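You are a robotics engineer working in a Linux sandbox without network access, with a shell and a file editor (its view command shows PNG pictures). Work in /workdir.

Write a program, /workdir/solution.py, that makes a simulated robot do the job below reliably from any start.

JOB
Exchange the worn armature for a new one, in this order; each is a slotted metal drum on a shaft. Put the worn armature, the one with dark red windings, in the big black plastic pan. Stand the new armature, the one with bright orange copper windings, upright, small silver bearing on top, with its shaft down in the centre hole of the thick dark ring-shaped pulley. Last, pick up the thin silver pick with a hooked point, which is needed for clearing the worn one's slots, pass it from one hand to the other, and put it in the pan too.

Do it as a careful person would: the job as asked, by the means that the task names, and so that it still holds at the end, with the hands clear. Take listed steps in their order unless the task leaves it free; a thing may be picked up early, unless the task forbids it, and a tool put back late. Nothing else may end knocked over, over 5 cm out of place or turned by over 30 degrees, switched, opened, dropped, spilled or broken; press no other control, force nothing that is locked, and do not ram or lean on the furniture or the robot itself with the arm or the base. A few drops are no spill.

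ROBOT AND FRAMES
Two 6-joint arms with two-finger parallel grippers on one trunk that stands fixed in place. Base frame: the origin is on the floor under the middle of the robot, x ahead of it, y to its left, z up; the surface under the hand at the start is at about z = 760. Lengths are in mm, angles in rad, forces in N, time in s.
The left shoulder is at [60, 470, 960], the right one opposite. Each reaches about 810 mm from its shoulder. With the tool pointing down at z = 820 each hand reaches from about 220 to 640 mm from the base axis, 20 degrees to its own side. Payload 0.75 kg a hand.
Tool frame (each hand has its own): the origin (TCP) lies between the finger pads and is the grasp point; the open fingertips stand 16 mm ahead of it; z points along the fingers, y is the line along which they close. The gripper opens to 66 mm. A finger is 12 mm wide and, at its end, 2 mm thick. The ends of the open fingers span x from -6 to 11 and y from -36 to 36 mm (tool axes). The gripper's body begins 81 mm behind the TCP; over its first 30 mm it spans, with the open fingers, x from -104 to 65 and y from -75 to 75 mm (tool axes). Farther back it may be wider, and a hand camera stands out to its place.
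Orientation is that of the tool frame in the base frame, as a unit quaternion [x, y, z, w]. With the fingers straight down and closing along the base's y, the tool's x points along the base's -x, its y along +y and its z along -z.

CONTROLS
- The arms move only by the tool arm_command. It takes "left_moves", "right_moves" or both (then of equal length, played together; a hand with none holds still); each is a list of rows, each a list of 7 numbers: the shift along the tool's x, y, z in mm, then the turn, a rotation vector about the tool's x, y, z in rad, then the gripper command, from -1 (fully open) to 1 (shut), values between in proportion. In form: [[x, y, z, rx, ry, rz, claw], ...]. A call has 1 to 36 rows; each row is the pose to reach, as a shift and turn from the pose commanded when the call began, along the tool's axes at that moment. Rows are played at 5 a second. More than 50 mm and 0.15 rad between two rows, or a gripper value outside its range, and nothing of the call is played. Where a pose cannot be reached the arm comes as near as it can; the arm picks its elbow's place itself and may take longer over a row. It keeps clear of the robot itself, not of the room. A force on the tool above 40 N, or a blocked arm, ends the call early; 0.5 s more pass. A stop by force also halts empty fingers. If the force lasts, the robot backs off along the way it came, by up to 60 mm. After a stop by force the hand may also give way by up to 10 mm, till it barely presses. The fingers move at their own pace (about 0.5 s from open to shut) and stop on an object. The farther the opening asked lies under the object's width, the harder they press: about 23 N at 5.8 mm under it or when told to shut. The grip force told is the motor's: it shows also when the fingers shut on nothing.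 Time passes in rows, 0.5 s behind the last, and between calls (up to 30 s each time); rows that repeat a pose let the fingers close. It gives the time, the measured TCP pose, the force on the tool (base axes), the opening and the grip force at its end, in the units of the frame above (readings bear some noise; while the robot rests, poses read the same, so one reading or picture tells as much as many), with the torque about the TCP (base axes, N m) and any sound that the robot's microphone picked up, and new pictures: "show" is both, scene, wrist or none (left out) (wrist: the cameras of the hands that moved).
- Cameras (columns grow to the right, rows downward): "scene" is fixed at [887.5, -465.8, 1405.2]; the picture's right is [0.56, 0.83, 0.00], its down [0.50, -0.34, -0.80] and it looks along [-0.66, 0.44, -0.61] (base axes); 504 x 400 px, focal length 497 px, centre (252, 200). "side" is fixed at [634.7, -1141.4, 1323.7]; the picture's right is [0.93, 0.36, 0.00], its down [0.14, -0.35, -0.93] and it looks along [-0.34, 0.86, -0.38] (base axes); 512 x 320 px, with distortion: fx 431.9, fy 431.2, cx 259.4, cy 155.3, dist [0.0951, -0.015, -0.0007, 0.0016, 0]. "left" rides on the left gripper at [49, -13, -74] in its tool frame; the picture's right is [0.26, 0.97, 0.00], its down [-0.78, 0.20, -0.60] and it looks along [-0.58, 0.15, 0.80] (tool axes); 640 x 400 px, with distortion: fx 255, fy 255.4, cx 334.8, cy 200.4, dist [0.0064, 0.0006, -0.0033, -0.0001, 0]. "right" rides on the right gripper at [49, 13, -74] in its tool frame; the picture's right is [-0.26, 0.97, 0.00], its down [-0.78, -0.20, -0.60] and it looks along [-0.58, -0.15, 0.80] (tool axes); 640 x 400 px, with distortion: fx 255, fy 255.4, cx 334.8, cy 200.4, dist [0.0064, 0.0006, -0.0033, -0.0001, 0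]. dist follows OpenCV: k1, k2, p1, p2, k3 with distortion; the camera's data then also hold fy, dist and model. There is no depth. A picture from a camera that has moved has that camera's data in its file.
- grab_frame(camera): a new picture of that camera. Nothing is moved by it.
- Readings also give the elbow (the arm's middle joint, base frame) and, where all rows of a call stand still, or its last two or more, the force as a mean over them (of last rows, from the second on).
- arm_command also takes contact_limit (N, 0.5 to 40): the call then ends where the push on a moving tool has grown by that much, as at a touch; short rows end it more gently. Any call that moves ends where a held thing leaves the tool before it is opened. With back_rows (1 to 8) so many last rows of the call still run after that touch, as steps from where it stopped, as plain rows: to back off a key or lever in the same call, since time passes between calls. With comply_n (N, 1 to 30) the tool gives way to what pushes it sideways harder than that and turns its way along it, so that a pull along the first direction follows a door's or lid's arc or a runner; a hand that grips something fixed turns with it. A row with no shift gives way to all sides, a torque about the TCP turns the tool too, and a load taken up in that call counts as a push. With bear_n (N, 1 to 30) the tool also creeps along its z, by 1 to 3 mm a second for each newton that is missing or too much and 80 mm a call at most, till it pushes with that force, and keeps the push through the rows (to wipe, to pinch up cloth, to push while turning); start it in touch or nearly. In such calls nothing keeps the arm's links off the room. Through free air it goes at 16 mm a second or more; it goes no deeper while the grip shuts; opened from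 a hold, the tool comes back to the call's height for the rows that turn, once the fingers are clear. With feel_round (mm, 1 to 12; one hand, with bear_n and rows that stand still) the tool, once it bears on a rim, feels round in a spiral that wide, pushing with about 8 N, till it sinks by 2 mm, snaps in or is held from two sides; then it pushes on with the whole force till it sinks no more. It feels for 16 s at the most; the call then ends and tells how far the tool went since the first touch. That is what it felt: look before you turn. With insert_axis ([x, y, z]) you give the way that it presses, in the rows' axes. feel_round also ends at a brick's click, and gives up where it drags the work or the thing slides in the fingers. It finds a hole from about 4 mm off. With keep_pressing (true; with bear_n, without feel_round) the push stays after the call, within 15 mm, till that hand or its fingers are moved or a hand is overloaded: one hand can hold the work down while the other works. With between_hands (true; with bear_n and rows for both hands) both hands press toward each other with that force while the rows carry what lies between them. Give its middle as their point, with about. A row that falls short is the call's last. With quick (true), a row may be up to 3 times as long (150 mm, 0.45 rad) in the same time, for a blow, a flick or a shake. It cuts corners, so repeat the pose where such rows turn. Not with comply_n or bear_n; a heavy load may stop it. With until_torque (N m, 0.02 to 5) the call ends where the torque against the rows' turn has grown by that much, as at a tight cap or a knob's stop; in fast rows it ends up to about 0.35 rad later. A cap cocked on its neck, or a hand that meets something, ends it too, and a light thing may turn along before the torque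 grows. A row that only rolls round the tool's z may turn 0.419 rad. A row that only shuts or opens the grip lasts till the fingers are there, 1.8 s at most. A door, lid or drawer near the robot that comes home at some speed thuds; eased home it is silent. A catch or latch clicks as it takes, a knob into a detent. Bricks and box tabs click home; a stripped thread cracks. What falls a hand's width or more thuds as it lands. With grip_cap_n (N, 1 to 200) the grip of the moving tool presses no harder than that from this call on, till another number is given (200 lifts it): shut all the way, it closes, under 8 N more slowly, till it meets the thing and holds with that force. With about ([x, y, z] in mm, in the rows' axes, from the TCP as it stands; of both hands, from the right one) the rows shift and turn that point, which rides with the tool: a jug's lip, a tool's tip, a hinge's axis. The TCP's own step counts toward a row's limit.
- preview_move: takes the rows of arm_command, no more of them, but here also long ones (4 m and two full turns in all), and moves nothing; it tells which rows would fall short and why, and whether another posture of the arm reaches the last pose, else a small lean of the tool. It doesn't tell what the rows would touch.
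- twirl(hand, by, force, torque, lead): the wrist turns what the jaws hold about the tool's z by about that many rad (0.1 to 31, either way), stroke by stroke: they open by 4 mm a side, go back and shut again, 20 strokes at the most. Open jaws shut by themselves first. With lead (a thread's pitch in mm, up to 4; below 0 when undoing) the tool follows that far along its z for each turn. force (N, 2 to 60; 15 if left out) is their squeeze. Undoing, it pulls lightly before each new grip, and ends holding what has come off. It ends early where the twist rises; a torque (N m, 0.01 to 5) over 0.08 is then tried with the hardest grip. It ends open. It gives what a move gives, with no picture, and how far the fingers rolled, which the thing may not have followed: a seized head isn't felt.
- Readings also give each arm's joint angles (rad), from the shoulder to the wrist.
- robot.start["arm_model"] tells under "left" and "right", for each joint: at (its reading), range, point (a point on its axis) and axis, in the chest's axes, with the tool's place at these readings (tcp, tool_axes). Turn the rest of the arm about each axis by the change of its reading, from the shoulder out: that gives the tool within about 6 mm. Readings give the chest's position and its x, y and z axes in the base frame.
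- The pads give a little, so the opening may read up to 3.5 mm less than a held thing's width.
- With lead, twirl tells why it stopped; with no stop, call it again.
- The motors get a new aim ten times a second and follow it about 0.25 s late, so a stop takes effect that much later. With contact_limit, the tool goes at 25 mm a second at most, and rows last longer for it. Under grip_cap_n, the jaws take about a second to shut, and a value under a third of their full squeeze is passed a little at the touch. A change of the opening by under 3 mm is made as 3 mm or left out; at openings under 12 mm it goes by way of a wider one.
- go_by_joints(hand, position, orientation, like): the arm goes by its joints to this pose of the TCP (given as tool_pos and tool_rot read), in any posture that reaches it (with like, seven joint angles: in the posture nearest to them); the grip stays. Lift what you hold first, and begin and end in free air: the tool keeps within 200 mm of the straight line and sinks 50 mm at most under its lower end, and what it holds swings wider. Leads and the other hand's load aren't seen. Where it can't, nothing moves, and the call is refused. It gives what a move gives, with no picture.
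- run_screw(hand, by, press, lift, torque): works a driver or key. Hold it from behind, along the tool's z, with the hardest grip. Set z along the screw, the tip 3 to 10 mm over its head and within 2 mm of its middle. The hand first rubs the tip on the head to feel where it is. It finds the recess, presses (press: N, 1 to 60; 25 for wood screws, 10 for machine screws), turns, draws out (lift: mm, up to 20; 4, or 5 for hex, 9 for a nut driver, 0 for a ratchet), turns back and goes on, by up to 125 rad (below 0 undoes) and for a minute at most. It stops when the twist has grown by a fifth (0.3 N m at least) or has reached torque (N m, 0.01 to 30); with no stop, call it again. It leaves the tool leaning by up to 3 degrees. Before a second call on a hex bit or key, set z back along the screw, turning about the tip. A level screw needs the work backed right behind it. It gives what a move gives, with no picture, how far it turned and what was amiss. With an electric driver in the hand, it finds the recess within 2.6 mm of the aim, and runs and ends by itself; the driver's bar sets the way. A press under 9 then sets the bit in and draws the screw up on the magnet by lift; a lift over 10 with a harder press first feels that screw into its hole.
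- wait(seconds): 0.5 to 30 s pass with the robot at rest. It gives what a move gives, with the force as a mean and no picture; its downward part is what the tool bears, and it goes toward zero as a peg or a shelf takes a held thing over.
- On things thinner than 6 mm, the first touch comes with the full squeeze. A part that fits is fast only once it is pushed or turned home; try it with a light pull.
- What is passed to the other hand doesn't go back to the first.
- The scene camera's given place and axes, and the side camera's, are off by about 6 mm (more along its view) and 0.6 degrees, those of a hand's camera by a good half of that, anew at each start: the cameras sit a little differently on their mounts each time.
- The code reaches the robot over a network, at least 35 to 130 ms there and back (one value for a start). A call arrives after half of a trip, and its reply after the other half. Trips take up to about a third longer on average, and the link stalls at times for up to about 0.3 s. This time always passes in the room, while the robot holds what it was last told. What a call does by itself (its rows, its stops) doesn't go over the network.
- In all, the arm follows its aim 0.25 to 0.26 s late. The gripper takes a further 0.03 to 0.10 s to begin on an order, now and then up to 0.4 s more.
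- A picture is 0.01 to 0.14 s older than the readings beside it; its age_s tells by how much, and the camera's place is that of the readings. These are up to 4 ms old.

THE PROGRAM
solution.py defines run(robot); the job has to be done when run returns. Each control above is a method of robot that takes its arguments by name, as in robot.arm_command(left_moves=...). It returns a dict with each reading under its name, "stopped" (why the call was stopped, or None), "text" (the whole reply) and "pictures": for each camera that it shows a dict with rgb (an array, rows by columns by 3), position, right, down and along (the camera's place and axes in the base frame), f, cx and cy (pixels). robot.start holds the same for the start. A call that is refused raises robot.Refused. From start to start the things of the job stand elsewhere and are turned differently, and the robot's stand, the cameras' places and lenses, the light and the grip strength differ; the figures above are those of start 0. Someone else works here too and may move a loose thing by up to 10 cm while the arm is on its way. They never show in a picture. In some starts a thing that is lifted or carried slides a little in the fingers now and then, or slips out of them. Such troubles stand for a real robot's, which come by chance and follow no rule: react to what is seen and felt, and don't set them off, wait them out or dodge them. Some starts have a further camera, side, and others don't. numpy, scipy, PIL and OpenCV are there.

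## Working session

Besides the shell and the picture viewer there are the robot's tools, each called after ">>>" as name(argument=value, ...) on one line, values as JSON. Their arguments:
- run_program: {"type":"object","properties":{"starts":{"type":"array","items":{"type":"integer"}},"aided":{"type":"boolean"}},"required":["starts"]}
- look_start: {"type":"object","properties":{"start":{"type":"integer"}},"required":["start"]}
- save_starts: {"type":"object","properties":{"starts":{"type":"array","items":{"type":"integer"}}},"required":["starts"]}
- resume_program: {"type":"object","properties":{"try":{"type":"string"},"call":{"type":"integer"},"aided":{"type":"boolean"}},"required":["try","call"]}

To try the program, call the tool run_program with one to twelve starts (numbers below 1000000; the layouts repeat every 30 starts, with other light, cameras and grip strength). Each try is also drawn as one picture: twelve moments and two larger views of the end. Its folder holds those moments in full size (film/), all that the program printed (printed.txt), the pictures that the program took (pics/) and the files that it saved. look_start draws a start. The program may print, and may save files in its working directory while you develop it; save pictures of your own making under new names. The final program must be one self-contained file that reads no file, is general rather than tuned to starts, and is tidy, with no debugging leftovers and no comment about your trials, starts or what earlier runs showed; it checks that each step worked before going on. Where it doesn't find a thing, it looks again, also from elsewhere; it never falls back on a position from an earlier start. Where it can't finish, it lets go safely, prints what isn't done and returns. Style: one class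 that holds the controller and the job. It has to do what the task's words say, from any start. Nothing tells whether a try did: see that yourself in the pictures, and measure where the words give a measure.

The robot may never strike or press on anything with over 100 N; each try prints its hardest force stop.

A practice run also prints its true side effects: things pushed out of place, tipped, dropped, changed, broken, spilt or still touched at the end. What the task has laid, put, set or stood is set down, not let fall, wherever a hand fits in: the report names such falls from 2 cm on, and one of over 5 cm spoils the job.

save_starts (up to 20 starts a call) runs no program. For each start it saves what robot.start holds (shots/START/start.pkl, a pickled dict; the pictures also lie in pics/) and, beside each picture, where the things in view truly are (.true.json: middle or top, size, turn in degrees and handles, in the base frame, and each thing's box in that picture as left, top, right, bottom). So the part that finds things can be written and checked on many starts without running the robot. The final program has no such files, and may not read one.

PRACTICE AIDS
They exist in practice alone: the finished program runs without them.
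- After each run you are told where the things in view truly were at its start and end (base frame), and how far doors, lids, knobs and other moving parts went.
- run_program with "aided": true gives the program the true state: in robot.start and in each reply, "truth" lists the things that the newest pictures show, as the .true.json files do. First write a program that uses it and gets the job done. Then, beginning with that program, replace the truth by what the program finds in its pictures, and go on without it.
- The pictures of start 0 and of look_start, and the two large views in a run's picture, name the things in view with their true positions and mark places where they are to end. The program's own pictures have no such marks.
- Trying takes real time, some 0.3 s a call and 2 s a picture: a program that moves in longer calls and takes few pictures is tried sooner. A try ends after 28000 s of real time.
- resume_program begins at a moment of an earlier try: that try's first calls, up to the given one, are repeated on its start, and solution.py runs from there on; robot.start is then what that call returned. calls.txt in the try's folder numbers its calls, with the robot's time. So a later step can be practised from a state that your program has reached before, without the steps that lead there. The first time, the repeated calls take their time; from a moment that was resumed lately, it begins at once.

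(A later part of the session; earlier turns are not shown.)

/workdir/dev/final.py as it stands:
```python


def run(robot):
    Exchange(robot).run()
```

```bash
cd /workdir/dev && ./build.sh job.py final.py && awk 'length>120' ../solution.py; wc -l ../solution.py; python -m pyflakes ../solution.py 2>&1 | head; grep -n "^class \|open(\|truth\|pickle" ../solution.py; mkdir -p old3 && cp vis.py det.py arm.py ctl.py job.py old3/ && cp ../solution.py old3/solution.py; sed -n 1,425p ../solution.py
```

```text
1483 ../solution.py
python3.13: No module named pyflakes
571:class Exchange:
"""Exchange a worn armature for a new one, then hand over the hook pick and put it in the pan.

Things are found by fitting their shapes to the camera pictures. The same fits calibrate the hand cameras and the
joints while the robot works. Every step is repeated until a fresh look shows it done.

A pose is a pair of a rotation matrix and a place. Lengths are in mm, angles in rad.
"""
from itertools import product
from types import SimpleNamespace

import cv2
import numpy as np
from scipy.integrate import cumulative_trapezoid
from scipy.ndimage import gaussian_filter1d
from scipy.spatial.transform import Rotation

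BENCH = 760.0
PAN_FLOOR = BENCH + 4.5
PULLEY_TOP = BENCH + 36
UP = np.array([0.0, 0.0, 1.0])


# Geometry and the shapes of things

def unit(v):
    return np.asarray(v, float) / max(np.linalg.norm(v), 1e-9)


def rot(v):
    """Rotation matrix of a rotation vector."""
    return cv2.Rodrigues(np.array(v, float))[0]


def rotvec(R):
    return Rotation.from_matrix(R).as_rotvec()


def swing(a, b):
    """The smallest rotation that turns direction a into direction b."""
    n = np.cross(unit(a), unit(b))
    return rot(unit(n) * np.arctan2(np.linalg.norm(n), unit(a) @ unit(b)))


def heading(v):
    return np.arctan2(v[1], v[0])


def ring(r, z):
    a = np.arange(40) * np.pi / 20
    return np.c_[r * np.cos(a), r * np.sin(a), np.full(40, z)]


def rounded(length, width, r, z):
    a = (np.arange(4)[:, None] + np.linspace(0, 1, 7)).ravel() * np.pi / 2
    corner = np.repeat([[1, 1], [-1, 1], [-1, -1], [1, -1]], 7, axis=0) * [length / 2 - r, width / 2 - r]
    return np.c_[corner + r * np.c_[np.cos(a), np.sin(a)], np.full(28, z)]


def turned(*steps):
    """A body of revolution as a stack of convex parts: (points, material)."""
    return [(np.vstack([ring(r0, z0), ring(r1, z1)]), material) for z0, r0, z1, r1, material in steps]


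def armature(winding):
    return turned((0, 4.7, 34, 4.7, 'shaft'), (34, 27.7, 44, 31, winding), (44, 38, 64, 38, 'metal'),
                  (64, 31.4, 72.5, 29.3, winding), (72.5, 20, 81, 14, winding), (81, 13, 91.5, 13, 'commutator'),
                  (95.5, 11, 103, 11, 'metal'), (103, 4.7, 110, 4.7, 'shaft'))


MODELS = {
    'worn': armature('wine'),
    'new': armature('copper'),
    'pulley': turned((0, 52, 35, 52, 'black'), (36, 40.3, 36, 40.3, 'plate'), (35, 22.5, 35, 22.5, 'seal'),
                     (35, 17.5, 35, 17.5, 'bore')),
    'pan': [(np.vstack([rounded(191, 131, 24, 0), rounded(220, 160, 30, 55), rounded(220, 160, 30, 58)]), 'black')],
}
PICK = [(points[:, [2, 0, 1]], material)
        for points, material in turned((-52, 1.5, -25.5, 1.5, 'shank'), (-25.5, 3.5, 25.5, 3.5, 'handle'))]
FINGER = np.array([[-2, 0, 16], [8.1, 0, 16], [-2, 2.05, 16], [7.8, 2.05, 16], [-21.7, 5.5, -38],
                   [22.1, 5.5, -38], [-21.7, 25.7, -38], [18.65, 25.7, -38]])
FINGER_ROOT = np.array([[x, y, z] for x in (-23, 23) for y in (4, 28) for z in (-38, -62)])


def fingers(gap, parts=(FINGER,)):
    return [((part + [0, gap / 2 - 0.1, 0]) * [1, side, 1], 'black') for side in (1, -1) for part in parts]


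# Pictures

def ramp(x, low, high):
    return np.clip((x - low) / (high - low), 0, 1)


def camera(picture):
    """An undistorted picture with its pinhole camera; free marks the pixels that may be used."""
    K = np.array([[picture['f'], 0, picture['cx'] - 0.5],
                  [0, picture.get('fy', picture['f']), picture['cy'] - 0.5], [0, 0, 1]])
    rgb = picture['rgb']
    if 'dist' in picture:
        maps = cv2.initUndistortRectifyMap(K, np.array(picture['dist'], float), None, K, rgb.shape[1::-1], cv2.CV_32FC1)
        rgb = cv2.remap(rgb, *maps, cv2.INTER_CUBIC, borderMode=cv2.BORDER_REPLICATE)
    u, _, vt = np.linalg.svd(np.array([picture['right'], picture['down'], picture['along']], float))
    cam = SimpleNamespace(K=K, R=u @ vt, p=np.array(picture['position'], float), rgb=rgb,
                          free=np.ones(rgb.shape[:2], np.uint8))
    smooth = cv2.GaussianBlur(rgb.astype(np.float32), (0, 0), 0.6)
    mix = np.float32([[1 / 3, 1, 0], [1 / 3, -1, 1], [1 / 3, 0, -1]])
    cam.level, cam.tone = smooth / 255 @ mix, np.log(smooth + 6) @ mix
    strip = sample(cam.tone, project(cam, level_grid([230, -520], [480, 520], 5, BENCH)), cv2.INTER_NEAREST)
    warmth = strip[..., 1] + strip[..., 2]
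    wood = (strip[..., 0] > 4.5) & (strip[..., 0] < 5.4) & (warmth > 0.25) & (warmth < 0.7)
    cam.tone -= np.median(strip[wood], axis=0) if wood.sum() > 100 else np.float32([5.1, 0.25, 0.2])
    light, red, yellow = cam.tone.transpose(2, 0, 1)
    cam.looks = {
        'copper': ramp(red, 0.15, 0.35) * ramp(yellow, 0.03, 0.15) * ramp(red - yellow / 2, 0.05, 0.15),
        'wine': (ramp(red - yellow, 0.15, 0.3) * ramp(red, -0.05, 0.05) * ramp(yellow, 0.15, 0.05)
                 * ramp(light, -0.6, -0.9)),
        'black': ramp(light, -0.45, -0.8) * ramp(red, 0.2, 0.08),
        'plate': ramp(yellow, -0.1, -0.18) * ramp(red, 0.15, 0.05) * ramp(light, -1.5, -1.1) * ramp(light, 0.3, 0.1),
        'metal': ramp(light, -0.1, -0.4) * ramp(red, 0.35, 0.2),
        'bench': ramp(light, -0.6, -0.3) * ramp(red, 0.22, 0.1),
    }
    return cam


def level_grid(low, high, step, z):
    x, y = np.meshgrid(np.arange(low[0], high[0] + 0.01, step), np.arange(low[1], high[1] + 0.01, step))
    return np.dstack([x, y, np.full_like(x, z)])


def project(cam, points):
    q = (points - cam.p) @ (cam.K @ cam.R).T
    return q[..., :2] / np.maximum(q[..., 2:], 1.0)


def ray(cam, pixel):
    return unit(cam.R.T @ np.linalg.solve(cam.K, [pixel[0], pixel[1], 1.0]))


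def on_level(cam, pixel, z):
    d = ray(cam, pixel)
    return cam.p + d * (z - cam.p[2]) / min(d[2], -0.05)


def sample(image, pixels, method=cv2.INTER_LINEAR):
    pixels = np.float32(pixels)
    return cv2.remap(image, pixels[..., 0], pixels[..., 1], method)


def render(cam, model, R, p):
    """For each pixel, the number (from 1) of the model's part that shows there."""
    parts = np.zeros(cam.free.shape, np.uint8)
    height = (cam.p - p) @ R[:, 2]
    below = sum(points[:, 2].min() < height for points, _ in model)
    for i in [*range(len(model) - 1, below - 1, -1), *range(below)]:
        corners = np.clip(project(cam, model[i][0] @ R.T + p), -4000, 4000)
        cv2.fillConvexPoly(parts, cv2.convexHull(np.int32(corners * 16 + 0.5)), i + 1, cv2.LINE_8, 4)
    return parts


def blank(cam, model, R, p, margin=2):
    """Leave the pixels that a model covers out of use."""
    cam.free[cv2.dilate(render(cam, model, R, p), np.ones((2 * margin + 1,) * 2)) > 0] = 0


def edges(cam, model, R, p, reach, skip=()):
    """Visible outline points of a model: place, normal, offset of the nearest edge (px), weight, part."""
    parts, rows = render(cam, model, R, p), [np.zeros((0, 8))]
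    materials = np.array([''] + [material for _, material in model])
    steps = np.arange(-np.ceil(reach) - 2, np.ceil(reach) + 2.1, 0.5)
    for i, (points, material) in enumerate(model):
        world = points @ R.T + p
        hull = world[cv2.convexHull(np.float32(project(cam, world)), returnPoints=False).ravel()]
        hull = np.vstack([hull, hull[:1]])
        depth = (hull - cam.p) @ cam.R[2]
        if material in skip or len(hull) < 4 or depth.min() < 10:
            continue
        sides = np.diff(project(cam, hull), axis=0)
        lengths = np.linalg.norm(sides, axis=1) + 1e-9
        run = np.r_[0, np.cumsum(lengths)]
        count = int(np.clip(run[-1] / 2.5, 16, 300))
        at = (np.arange(count) + 0.5) * run[-1] / count
        j = np.searchsorted(run, at) - 1
        share = (at - run[j]) / lengths[j]
        share = share / depth[j + 1] / (share / depth[j + 1] + (1 - share) / depth[j])
        place = hull[j] + (hull[j + 1] - hull[j]) * share[:, None]
        pixel, tangent = project(cam, place)[:, None], (sides[j] / lengths[j, None])[:, None]
        normal = tangent[..., ::-1] * [1, -1]
        line = pixel + normal * steps[:, None]
        inner, outer = sample(parts, pixel + normal * [[-1.2], [1.2]], cv2.INTER_NEAREST).T
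        usable = sample(cam.free, line, cv2.INTER_NEAREST).all(axis=1)
        shown = usable & (inner == i + 1) & (materials[outer] != material)
        if shown.sum() < 3:
            continue
        strip = sum(sample(cam.level, line + tangent * shift) for shift in (-0.8, 0, 0.8)) / 3
        rise = (strip[:, 4:] - strip[:, :-4]) * [1, 1.5, 1.5] * shown[:, None, None]
        rise = gaussian_filter1d(rise, 1.6, axis=0, mode='wrap')
        rise = np.linalg.norm(rise, axis=2) / np.maximum(gaussian_filter1d(shown * 1.0, 1.6, mode='wrap'), 0.3)[:, None]
        peaks = (rise[:, 1:-1] >= rise[:, 2:]) & (rise[:, 1:-1] > rise[:, :-2])
        worth = peaks * np.sqrt(rise[:, 1:-1]) * np.exp(-0.75 * (steps[3:-3] / reach) ** 2)
        k, n = worth.argmax(axis=1) + 1, np.arange(count)
        before, peak, after = rise[n, k - 1], rise[n, k], rise[n, k + 1]
        bend = np.minimum(before - 2 * peak + after, -1e-6)
        offset = steps[k + 2] + np.clip(0.25 * (before - after) / bend, -0.5, 0.5)
        weight = np.clip(peak / (strip[n, k + 2, 0] + 0.15) / 0.2, 0, 1) * peaks.any(axis=1)
        weight *= min(1, run[-1] / count / 2.5)
        rows.append(np.c_[place, normal[:, 0], offset, weight, np.full(count, i)][shown])
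    return np.vstack(rows)


def edge_jacobian(cam, found, centre):
    """Pixels that each outline point moves along its normal per shift (mm) and turn about centre (rad)."""
    M = cam.K @ cam.R
    q, normal = (found[:, :3] - cam.p) @ M.T, found[:, 3:5]
    shift = (normal @ M[:2] - (normal * q[:, :2]).sum(axis=1)[:, None] / q[:, 2:] * M[2]) / q[:, 2:]
    return np.c_[shift, np.cross(found[:, :3] - centre, shift)]


def fit(cam, model, R, p, spread, reaches=(6, 4, 3, 2, 2, 1.5), skip=(), keep=None):
    """Move a model onto the picture's edges; spread is how far its shift and turn are known already."""
    prior, total = np.diag(1 / np.square(spread)), np.zeros(6)
    middle = np.vstack([points for points, _ in model]).mean(axis=0)
    support, info, found = 0.0, prior, np.zeros((0, 8))
    for reach in reaches:
        found = edges(cam, model, R, p, reach, skip)
        if keep:
            found = found[keep((found[:, :3] - p) @ R)]
        if len(found) < 12:
            return SimpleNamespace(R=R, p=p, support=0.0, info=prior, found=found)
        centre = R @ middle + p
        J, weight = edge_jacobian(cam, found, centre), found[:, 6]
        for _ in range(4):
            info = (J.T * weight) @ J / 4
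            step = np.linalg.solve(info + prior, (J.T * weight) @ found[:, 5] / 4 - prior @ total)
            weight = found[:, 6] / (1 + np.square((found[:, 5] - J @ step) / (0.3 + reach / 4)))
        total += step
        R = rot(step[3:]) @ R
        p, support = centre + step[:3] - R @ middle, weight.mean()
    return SimpleNamespace(R=R, p=p, support=support, info=info, found=found)


def evidence(found, chance=0.22):
    """How many of a fit's outline points lie on edges, beyond those that would by chance."""
    return (found.support - chance) * len(found.found)


def mount_error(cam, gap):
    """Where a camera, given in its tool frame, truly sees the fingers."""
    model = fingers(gap)

    def keep(points):
        return points[:, 2] > np.where(points[:, 0] < 0, -34, -10)

    outline = edges(cam, model, np.eye(3), np.zeros(3), 1)
    outline = outline[keep(outline)][::3]
    shifts = np.mgrid[-18:18.1:1.5, -12:12.1:1.2, -18:18.1:1.5].reshape(3, -1).T
    pixels, bright = project(cam, outline[:, :3] + shifts[:, None]), cv2.GaussianBlur(cam.level[..., 0], (0, 0), 1.2)
    contrast = sample(bright, pixels + 2.5 * outline[:, 3:5]) - sample(bright, pixels - 2.5 * outline[:, 3:5])
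    shift = shifts[np.clip(contrast, -0.1, 0.25).mean(axis=1).argmax()]
    return fit(cam, model, np.eye(3), shift, [20, 20, 20, 0.006, 0.006, 0.006], (4, 3, 2, 1.5, 1.5), keep=keep)


# Finding things

# The colour that gives a thing away, with the height and radius of that patch.
SIGNS = {'worn': ('wine', 55, 30), 'new': ('copper', 55, 30), 'pulley': ('plate', 36, 42), 'pan': ('black', 35, 85)}
LYING = (0.92, np.pi / 2, 2.18)  # Tilts at which an armature rests on its shaft, its drum alone and its bearing.
FIXED_SPREAD = (15, 15, 2, 0.01, 0.01, 0.1)


def points_of(model):
    return np.vstack([points for points, _ in model])


def resting(name, place, floor):
    """The poses in which a thing can rest on a level floor with its middle over a place."""
    turns = [np.eye(3)]
    if name == 'pan':
        turns = [rot(UP * yaw) for yaw in np.arange(20) * np.pi / 20]
    elif name != 'pulley':
        turns += [rot(UP * yaw) @ rot([0, tilt, 0]) for tilt in LYING for yaw in np.arange(24) * np.pi / 12]
    points = points_of(MODELS[name])
    return [(R, np.r_[place[:2] - 55 * R[:2, 2], floor - (points @ R[2]).min()]) for R in turns]


def match(cam, name, poses, slack):
    """Colour agreement (0 to 1) and pose, best first, of poses that may shift across the view by up to slack."""
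    model, (sign, _, radius) = MODELS[name], SIGNS[name]
    middle = points_of(model).mean(axis=0)
    centre = np.mean([R @ middle + p for R, p in poses], axis=0)
    scale, distance = (30 + radius) / 32, np.linalg.norm(centre - cam.p)
    pad, f = int(slack / scale), distance / scale
    aimed = SimpleNamespace(K=np.array([[f, 0, 48], [0, f, 48], [0, 0, 1]]), p=cam.p, free=np.ones((96, 96)),
                            R=cam.R @ swing(cam.R[2], centre - cam.p).T)
    u, v = np.meshgrid(*[np.arange(-48 - pad, 48 + pad)] * 2)
    sight = np.dstack([u * scale, v * scale, np.full(u.shape, distance)]) @ aimed.R
    pixels = project(cam, cam.p + sight)
    kinds = [sign, 'black' if name == 'pulley' else 'metal', 'bench']
    seen = np.dstack([sample((2 * cam.looks[kind] - 1) * cam.free, pixels) for kind in kinds])
    if name == 'pan':
        seen[cam.p[0] + sight[..., 0] * (BENCH + 58 - cam.p[2]) / np.minimum(sight[..., 2], -1) < 175] = 0
    results = []
    for R, p in poses:
        parts = render(aimed, model, R, p)
        wanted = np.float32([[0, 0, 0]] + [[m == kinds[0], 0.6 * (m == kinds[1]), 0] for _, m in model])[parts]
        wanted[..., 2] = 0.3 * ((cv2.dilate(parts, np.ones((7, 7))) > 0) & (parts == 0))
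        _, score, _, (x, y) = cv2.minMaxLoc(cv2.matchTemplate(seen, wanted, cv2.TM_CCORR))
        results.append((score, score / max(wanted.sum(), 1), R, p + np.array([x - pad, y - pad, 0]) * scale @ aimed.R))
    return [result[1:] for result in sorted(results, key=lambda result: -result[0])]


def seeds(cam, name):
    """Places on the bench that show a patch of the thing's colour and size."""
    sign, height, radius = SIGNS[name]
    grid = level_grid([222, -720], [720, 720], 6, BENCH + height)
    view = sample(cam.looks[sign] * cam.free, project(cam, grid))
    patch = cv2.GaussianBlur(view, (0, 0), radius / 12) - cv2.GaussianBlur(view, (0, 0), radius / 4)
    peaks = (patch == cv2.dilate(patch, np.ones((13, 13)))) & (patch > 0.08)
    return grid[peaks][np.argsort(-patch[peaks])][:3]


def best_of(*fits):
    return max(filter(None, fits), key=lambda found: found.worth, default=None)


def refine(cam, name, poses, slack, spread):
    """The best fit that starts from one of these poses, or None."""
    best, needed = None, 0.33 if name == 'pan' else 0.4
    for colour, R, p in match(cam, name, poses, slack)[:3]:
        if colour > 0.15:
            found = fit(cam, MODELS[name], R, p, spread, (5, 3, 2, 2, 1.5))
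            found.worth = found.support + colour / 2
            if found.support > needed and (best is None or found.worth > best.worth):
                best = found
    return best


def find(cam, name, spread, floor=BENCH):
    """The thing at rest as this picture shows it, or None."""
    results, points = [], points_of(MODELS[name])
    for seed in seeds(cam, name):
        colour, R, p = match(cam, name, resting(name, seed, floor), 40)[0]
        if colour > 0.1:
            height = floor - (points @ R[2]).min() + 55 * R[2, 2]
            place = on_level(cam, project(cam, p + 55 * R[:, 2]), height)
            results.append(refine(cam, name, resting(name, place, floor), 12, spread))
    return best_of(*results)


def right_way_round(cam, name, found, spread):
    """An armature's drum fits either way; its thin ends decide."""
    def ends(option):
        *_, offset, weight, _ = option.found[np.isin(option.found[:, 7], (0, 5, 6, 7))].T
        return (weight / (1 + np.square(offset / 0.7)) - 0.3).sum()

    twin = fit(cam, MODELS[name], found.R @ rot([0, np.pi, 0]), found.p + 108 * found.R[:, 2], spread)
    return twin if twin.support > 0.4 and ends(twin) > ends(found) + 4 else found


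def oddness(cam, pixels, step, in_pan):
    """How much each of a grid's pixels stands out the way bare steel does, and how little it is bare ground."""
    tone = np.dstack([cam.tone[..., 0] * 50, (cam.tone[..., 1] + cam.tone[..., 2]) * 150])
    tone, size = sample(tone + 160, pixels).transpose(2, 0, 1), int(13 / step) * 2 + 1
    light, warmth = (t - cv2.medianBlur(np.uint8(np.clip(t, 0, 255)), size) for t in tone)
    if in_pan:
        return ramp(light, 8, 22), ramp(light, 8, 22)
    odd = np.clip(ramp(np.abs(light), 4, 16) + ramp(-warmth, 4, 16), 0, 1)
    return odd, np.maximum(odd, 0.7 - sample(cam.looks['bench'], pixels))


def trace_pick(cam, low, high, step, yaws, in_pan=False, shown=1.0):
    """Score and pose (middle of the handle, x away from the hook) of the likeliest pick in a level area."""
    grid = level_grid(np.subtract(low, 76), np.add(high, 76), step, (PAN_FLOOR if in_pan else BENCH) + 3.5)
    pixels, half, best = project(cam, grid), int(76 / step), (-9.0, None)
    free = np.float32(sample(cam.free, pixels, cv2.INTER_NEAREST))
    steel, clutter = oddness(cam, pixels, step, in_pan)
    steel, clutter = np.float32(steel * free), np.float32(np.where(free, clutter, 0.25))
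    u, v = np.meshgrid(*[np.arange(-half, half + 1) * step] * 2)

    def mean(image, weights):
        return cv2.matchTemplate(image, np.float32(weights / weights.sum()), cv2.TM_CCORR)

    for yaw in yaws:
        x, y = u * np.cos(yaw) + v * np.sin(yaw), v * np.cos(yaw) - u * np.sin(yaw)
        radius = np.where(x > -25.5, 3.5, 1.7)
        body = ramp(np.abs(x + 15.2), 41.2, 40.2) * ramp(np.abs(y) - radius, 1, -1) / np.sqrt(radius)
        sides = [mean(clutter, (np.abs(side * y - radius - 4.2) < 3) & (np.abs(x + 13) < 39)) for side in (1, -1)]
        ends = mean(clutter, (np.abs(y) < 4) & ((np.abs(x - 32) < 5) | (np.abs(x + 70) < 5)))
        scores = mean(steel, body) / np.maximum(mean(free, body), shown) - 0.9 * np.maximum(*sides) - 0.6 * ends
        _, score, _, (i, j) = cv2.minMaxLoc(scores)
        if score > best[0]:
            best = score, (rot(UP * yaw), grid[j + half, i + half])
    return best


def taper(cam, R, p):
    """How much more steel shows across the supposed handle than across the supposed shank, from -1 to 1."""
    widths = []
    for start in (-50, -5):
        pixels = project(cam, level_grid([start, -12], [start + 18, 12], 0.5, 0) @ R.T + p)
        if sample(cam.free, pixels, cv2.INTER_NEAREST).mean() < 0.9:
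            return 0.0
        warmth = sample(cam.tone, pixels)[..., 1:].sum(axis=2).mean(axis=1)
        widths.append(np.maximum(np.median(warmth) - warmth[8:-8], 0).sum() + 0.1)
    return np.clip(np.log(widths[1] / widths[0]), -1, 1)


def find_pick(cam, low, high, in_pan=False):
    """Score and pose of the pick lying in an area."""
    _, (R, p) = trace_pick(cam, low, high, 1.6, np.arange(60) * np.pi / 30, in_pan)
    middle, yaws = p[:2] - 15 * R[:2, 0], heading(R[:, 0]) + np.arange(-0.075, 0.08, 0.025)
    ways = [trace_pick(cam, middle - 28, middle + 28, 0.7, yaws + turn, in_pan) for turn in (0, np.pi)]
    return max(ways, key=lambda way: way[0] + (0 if in_pan else 0.3 * taper(cam, *way[1])))


def follow_pick(cam, pose):
    """Score and pose of the pick close to where it was seen last; partly hidden, it says little about its ends."""
    last, yaws = pose[1], heading(pose[0][:, 0]) + np.arange(-0.2, 0.21, 0.025)
    score, (R, p) = trace_pick(cam, last[:2] - 20, last[:2] + 20, 0.7, yaws, shown=0.65)
    along = (p - last) @ R[:, 0]
    return score, (R, p + R[:, 0] * (np.clip(along, -4, 4) - along))


# The arms

DOWN = np.diag([-1.0, 1.0, -1.0])
```

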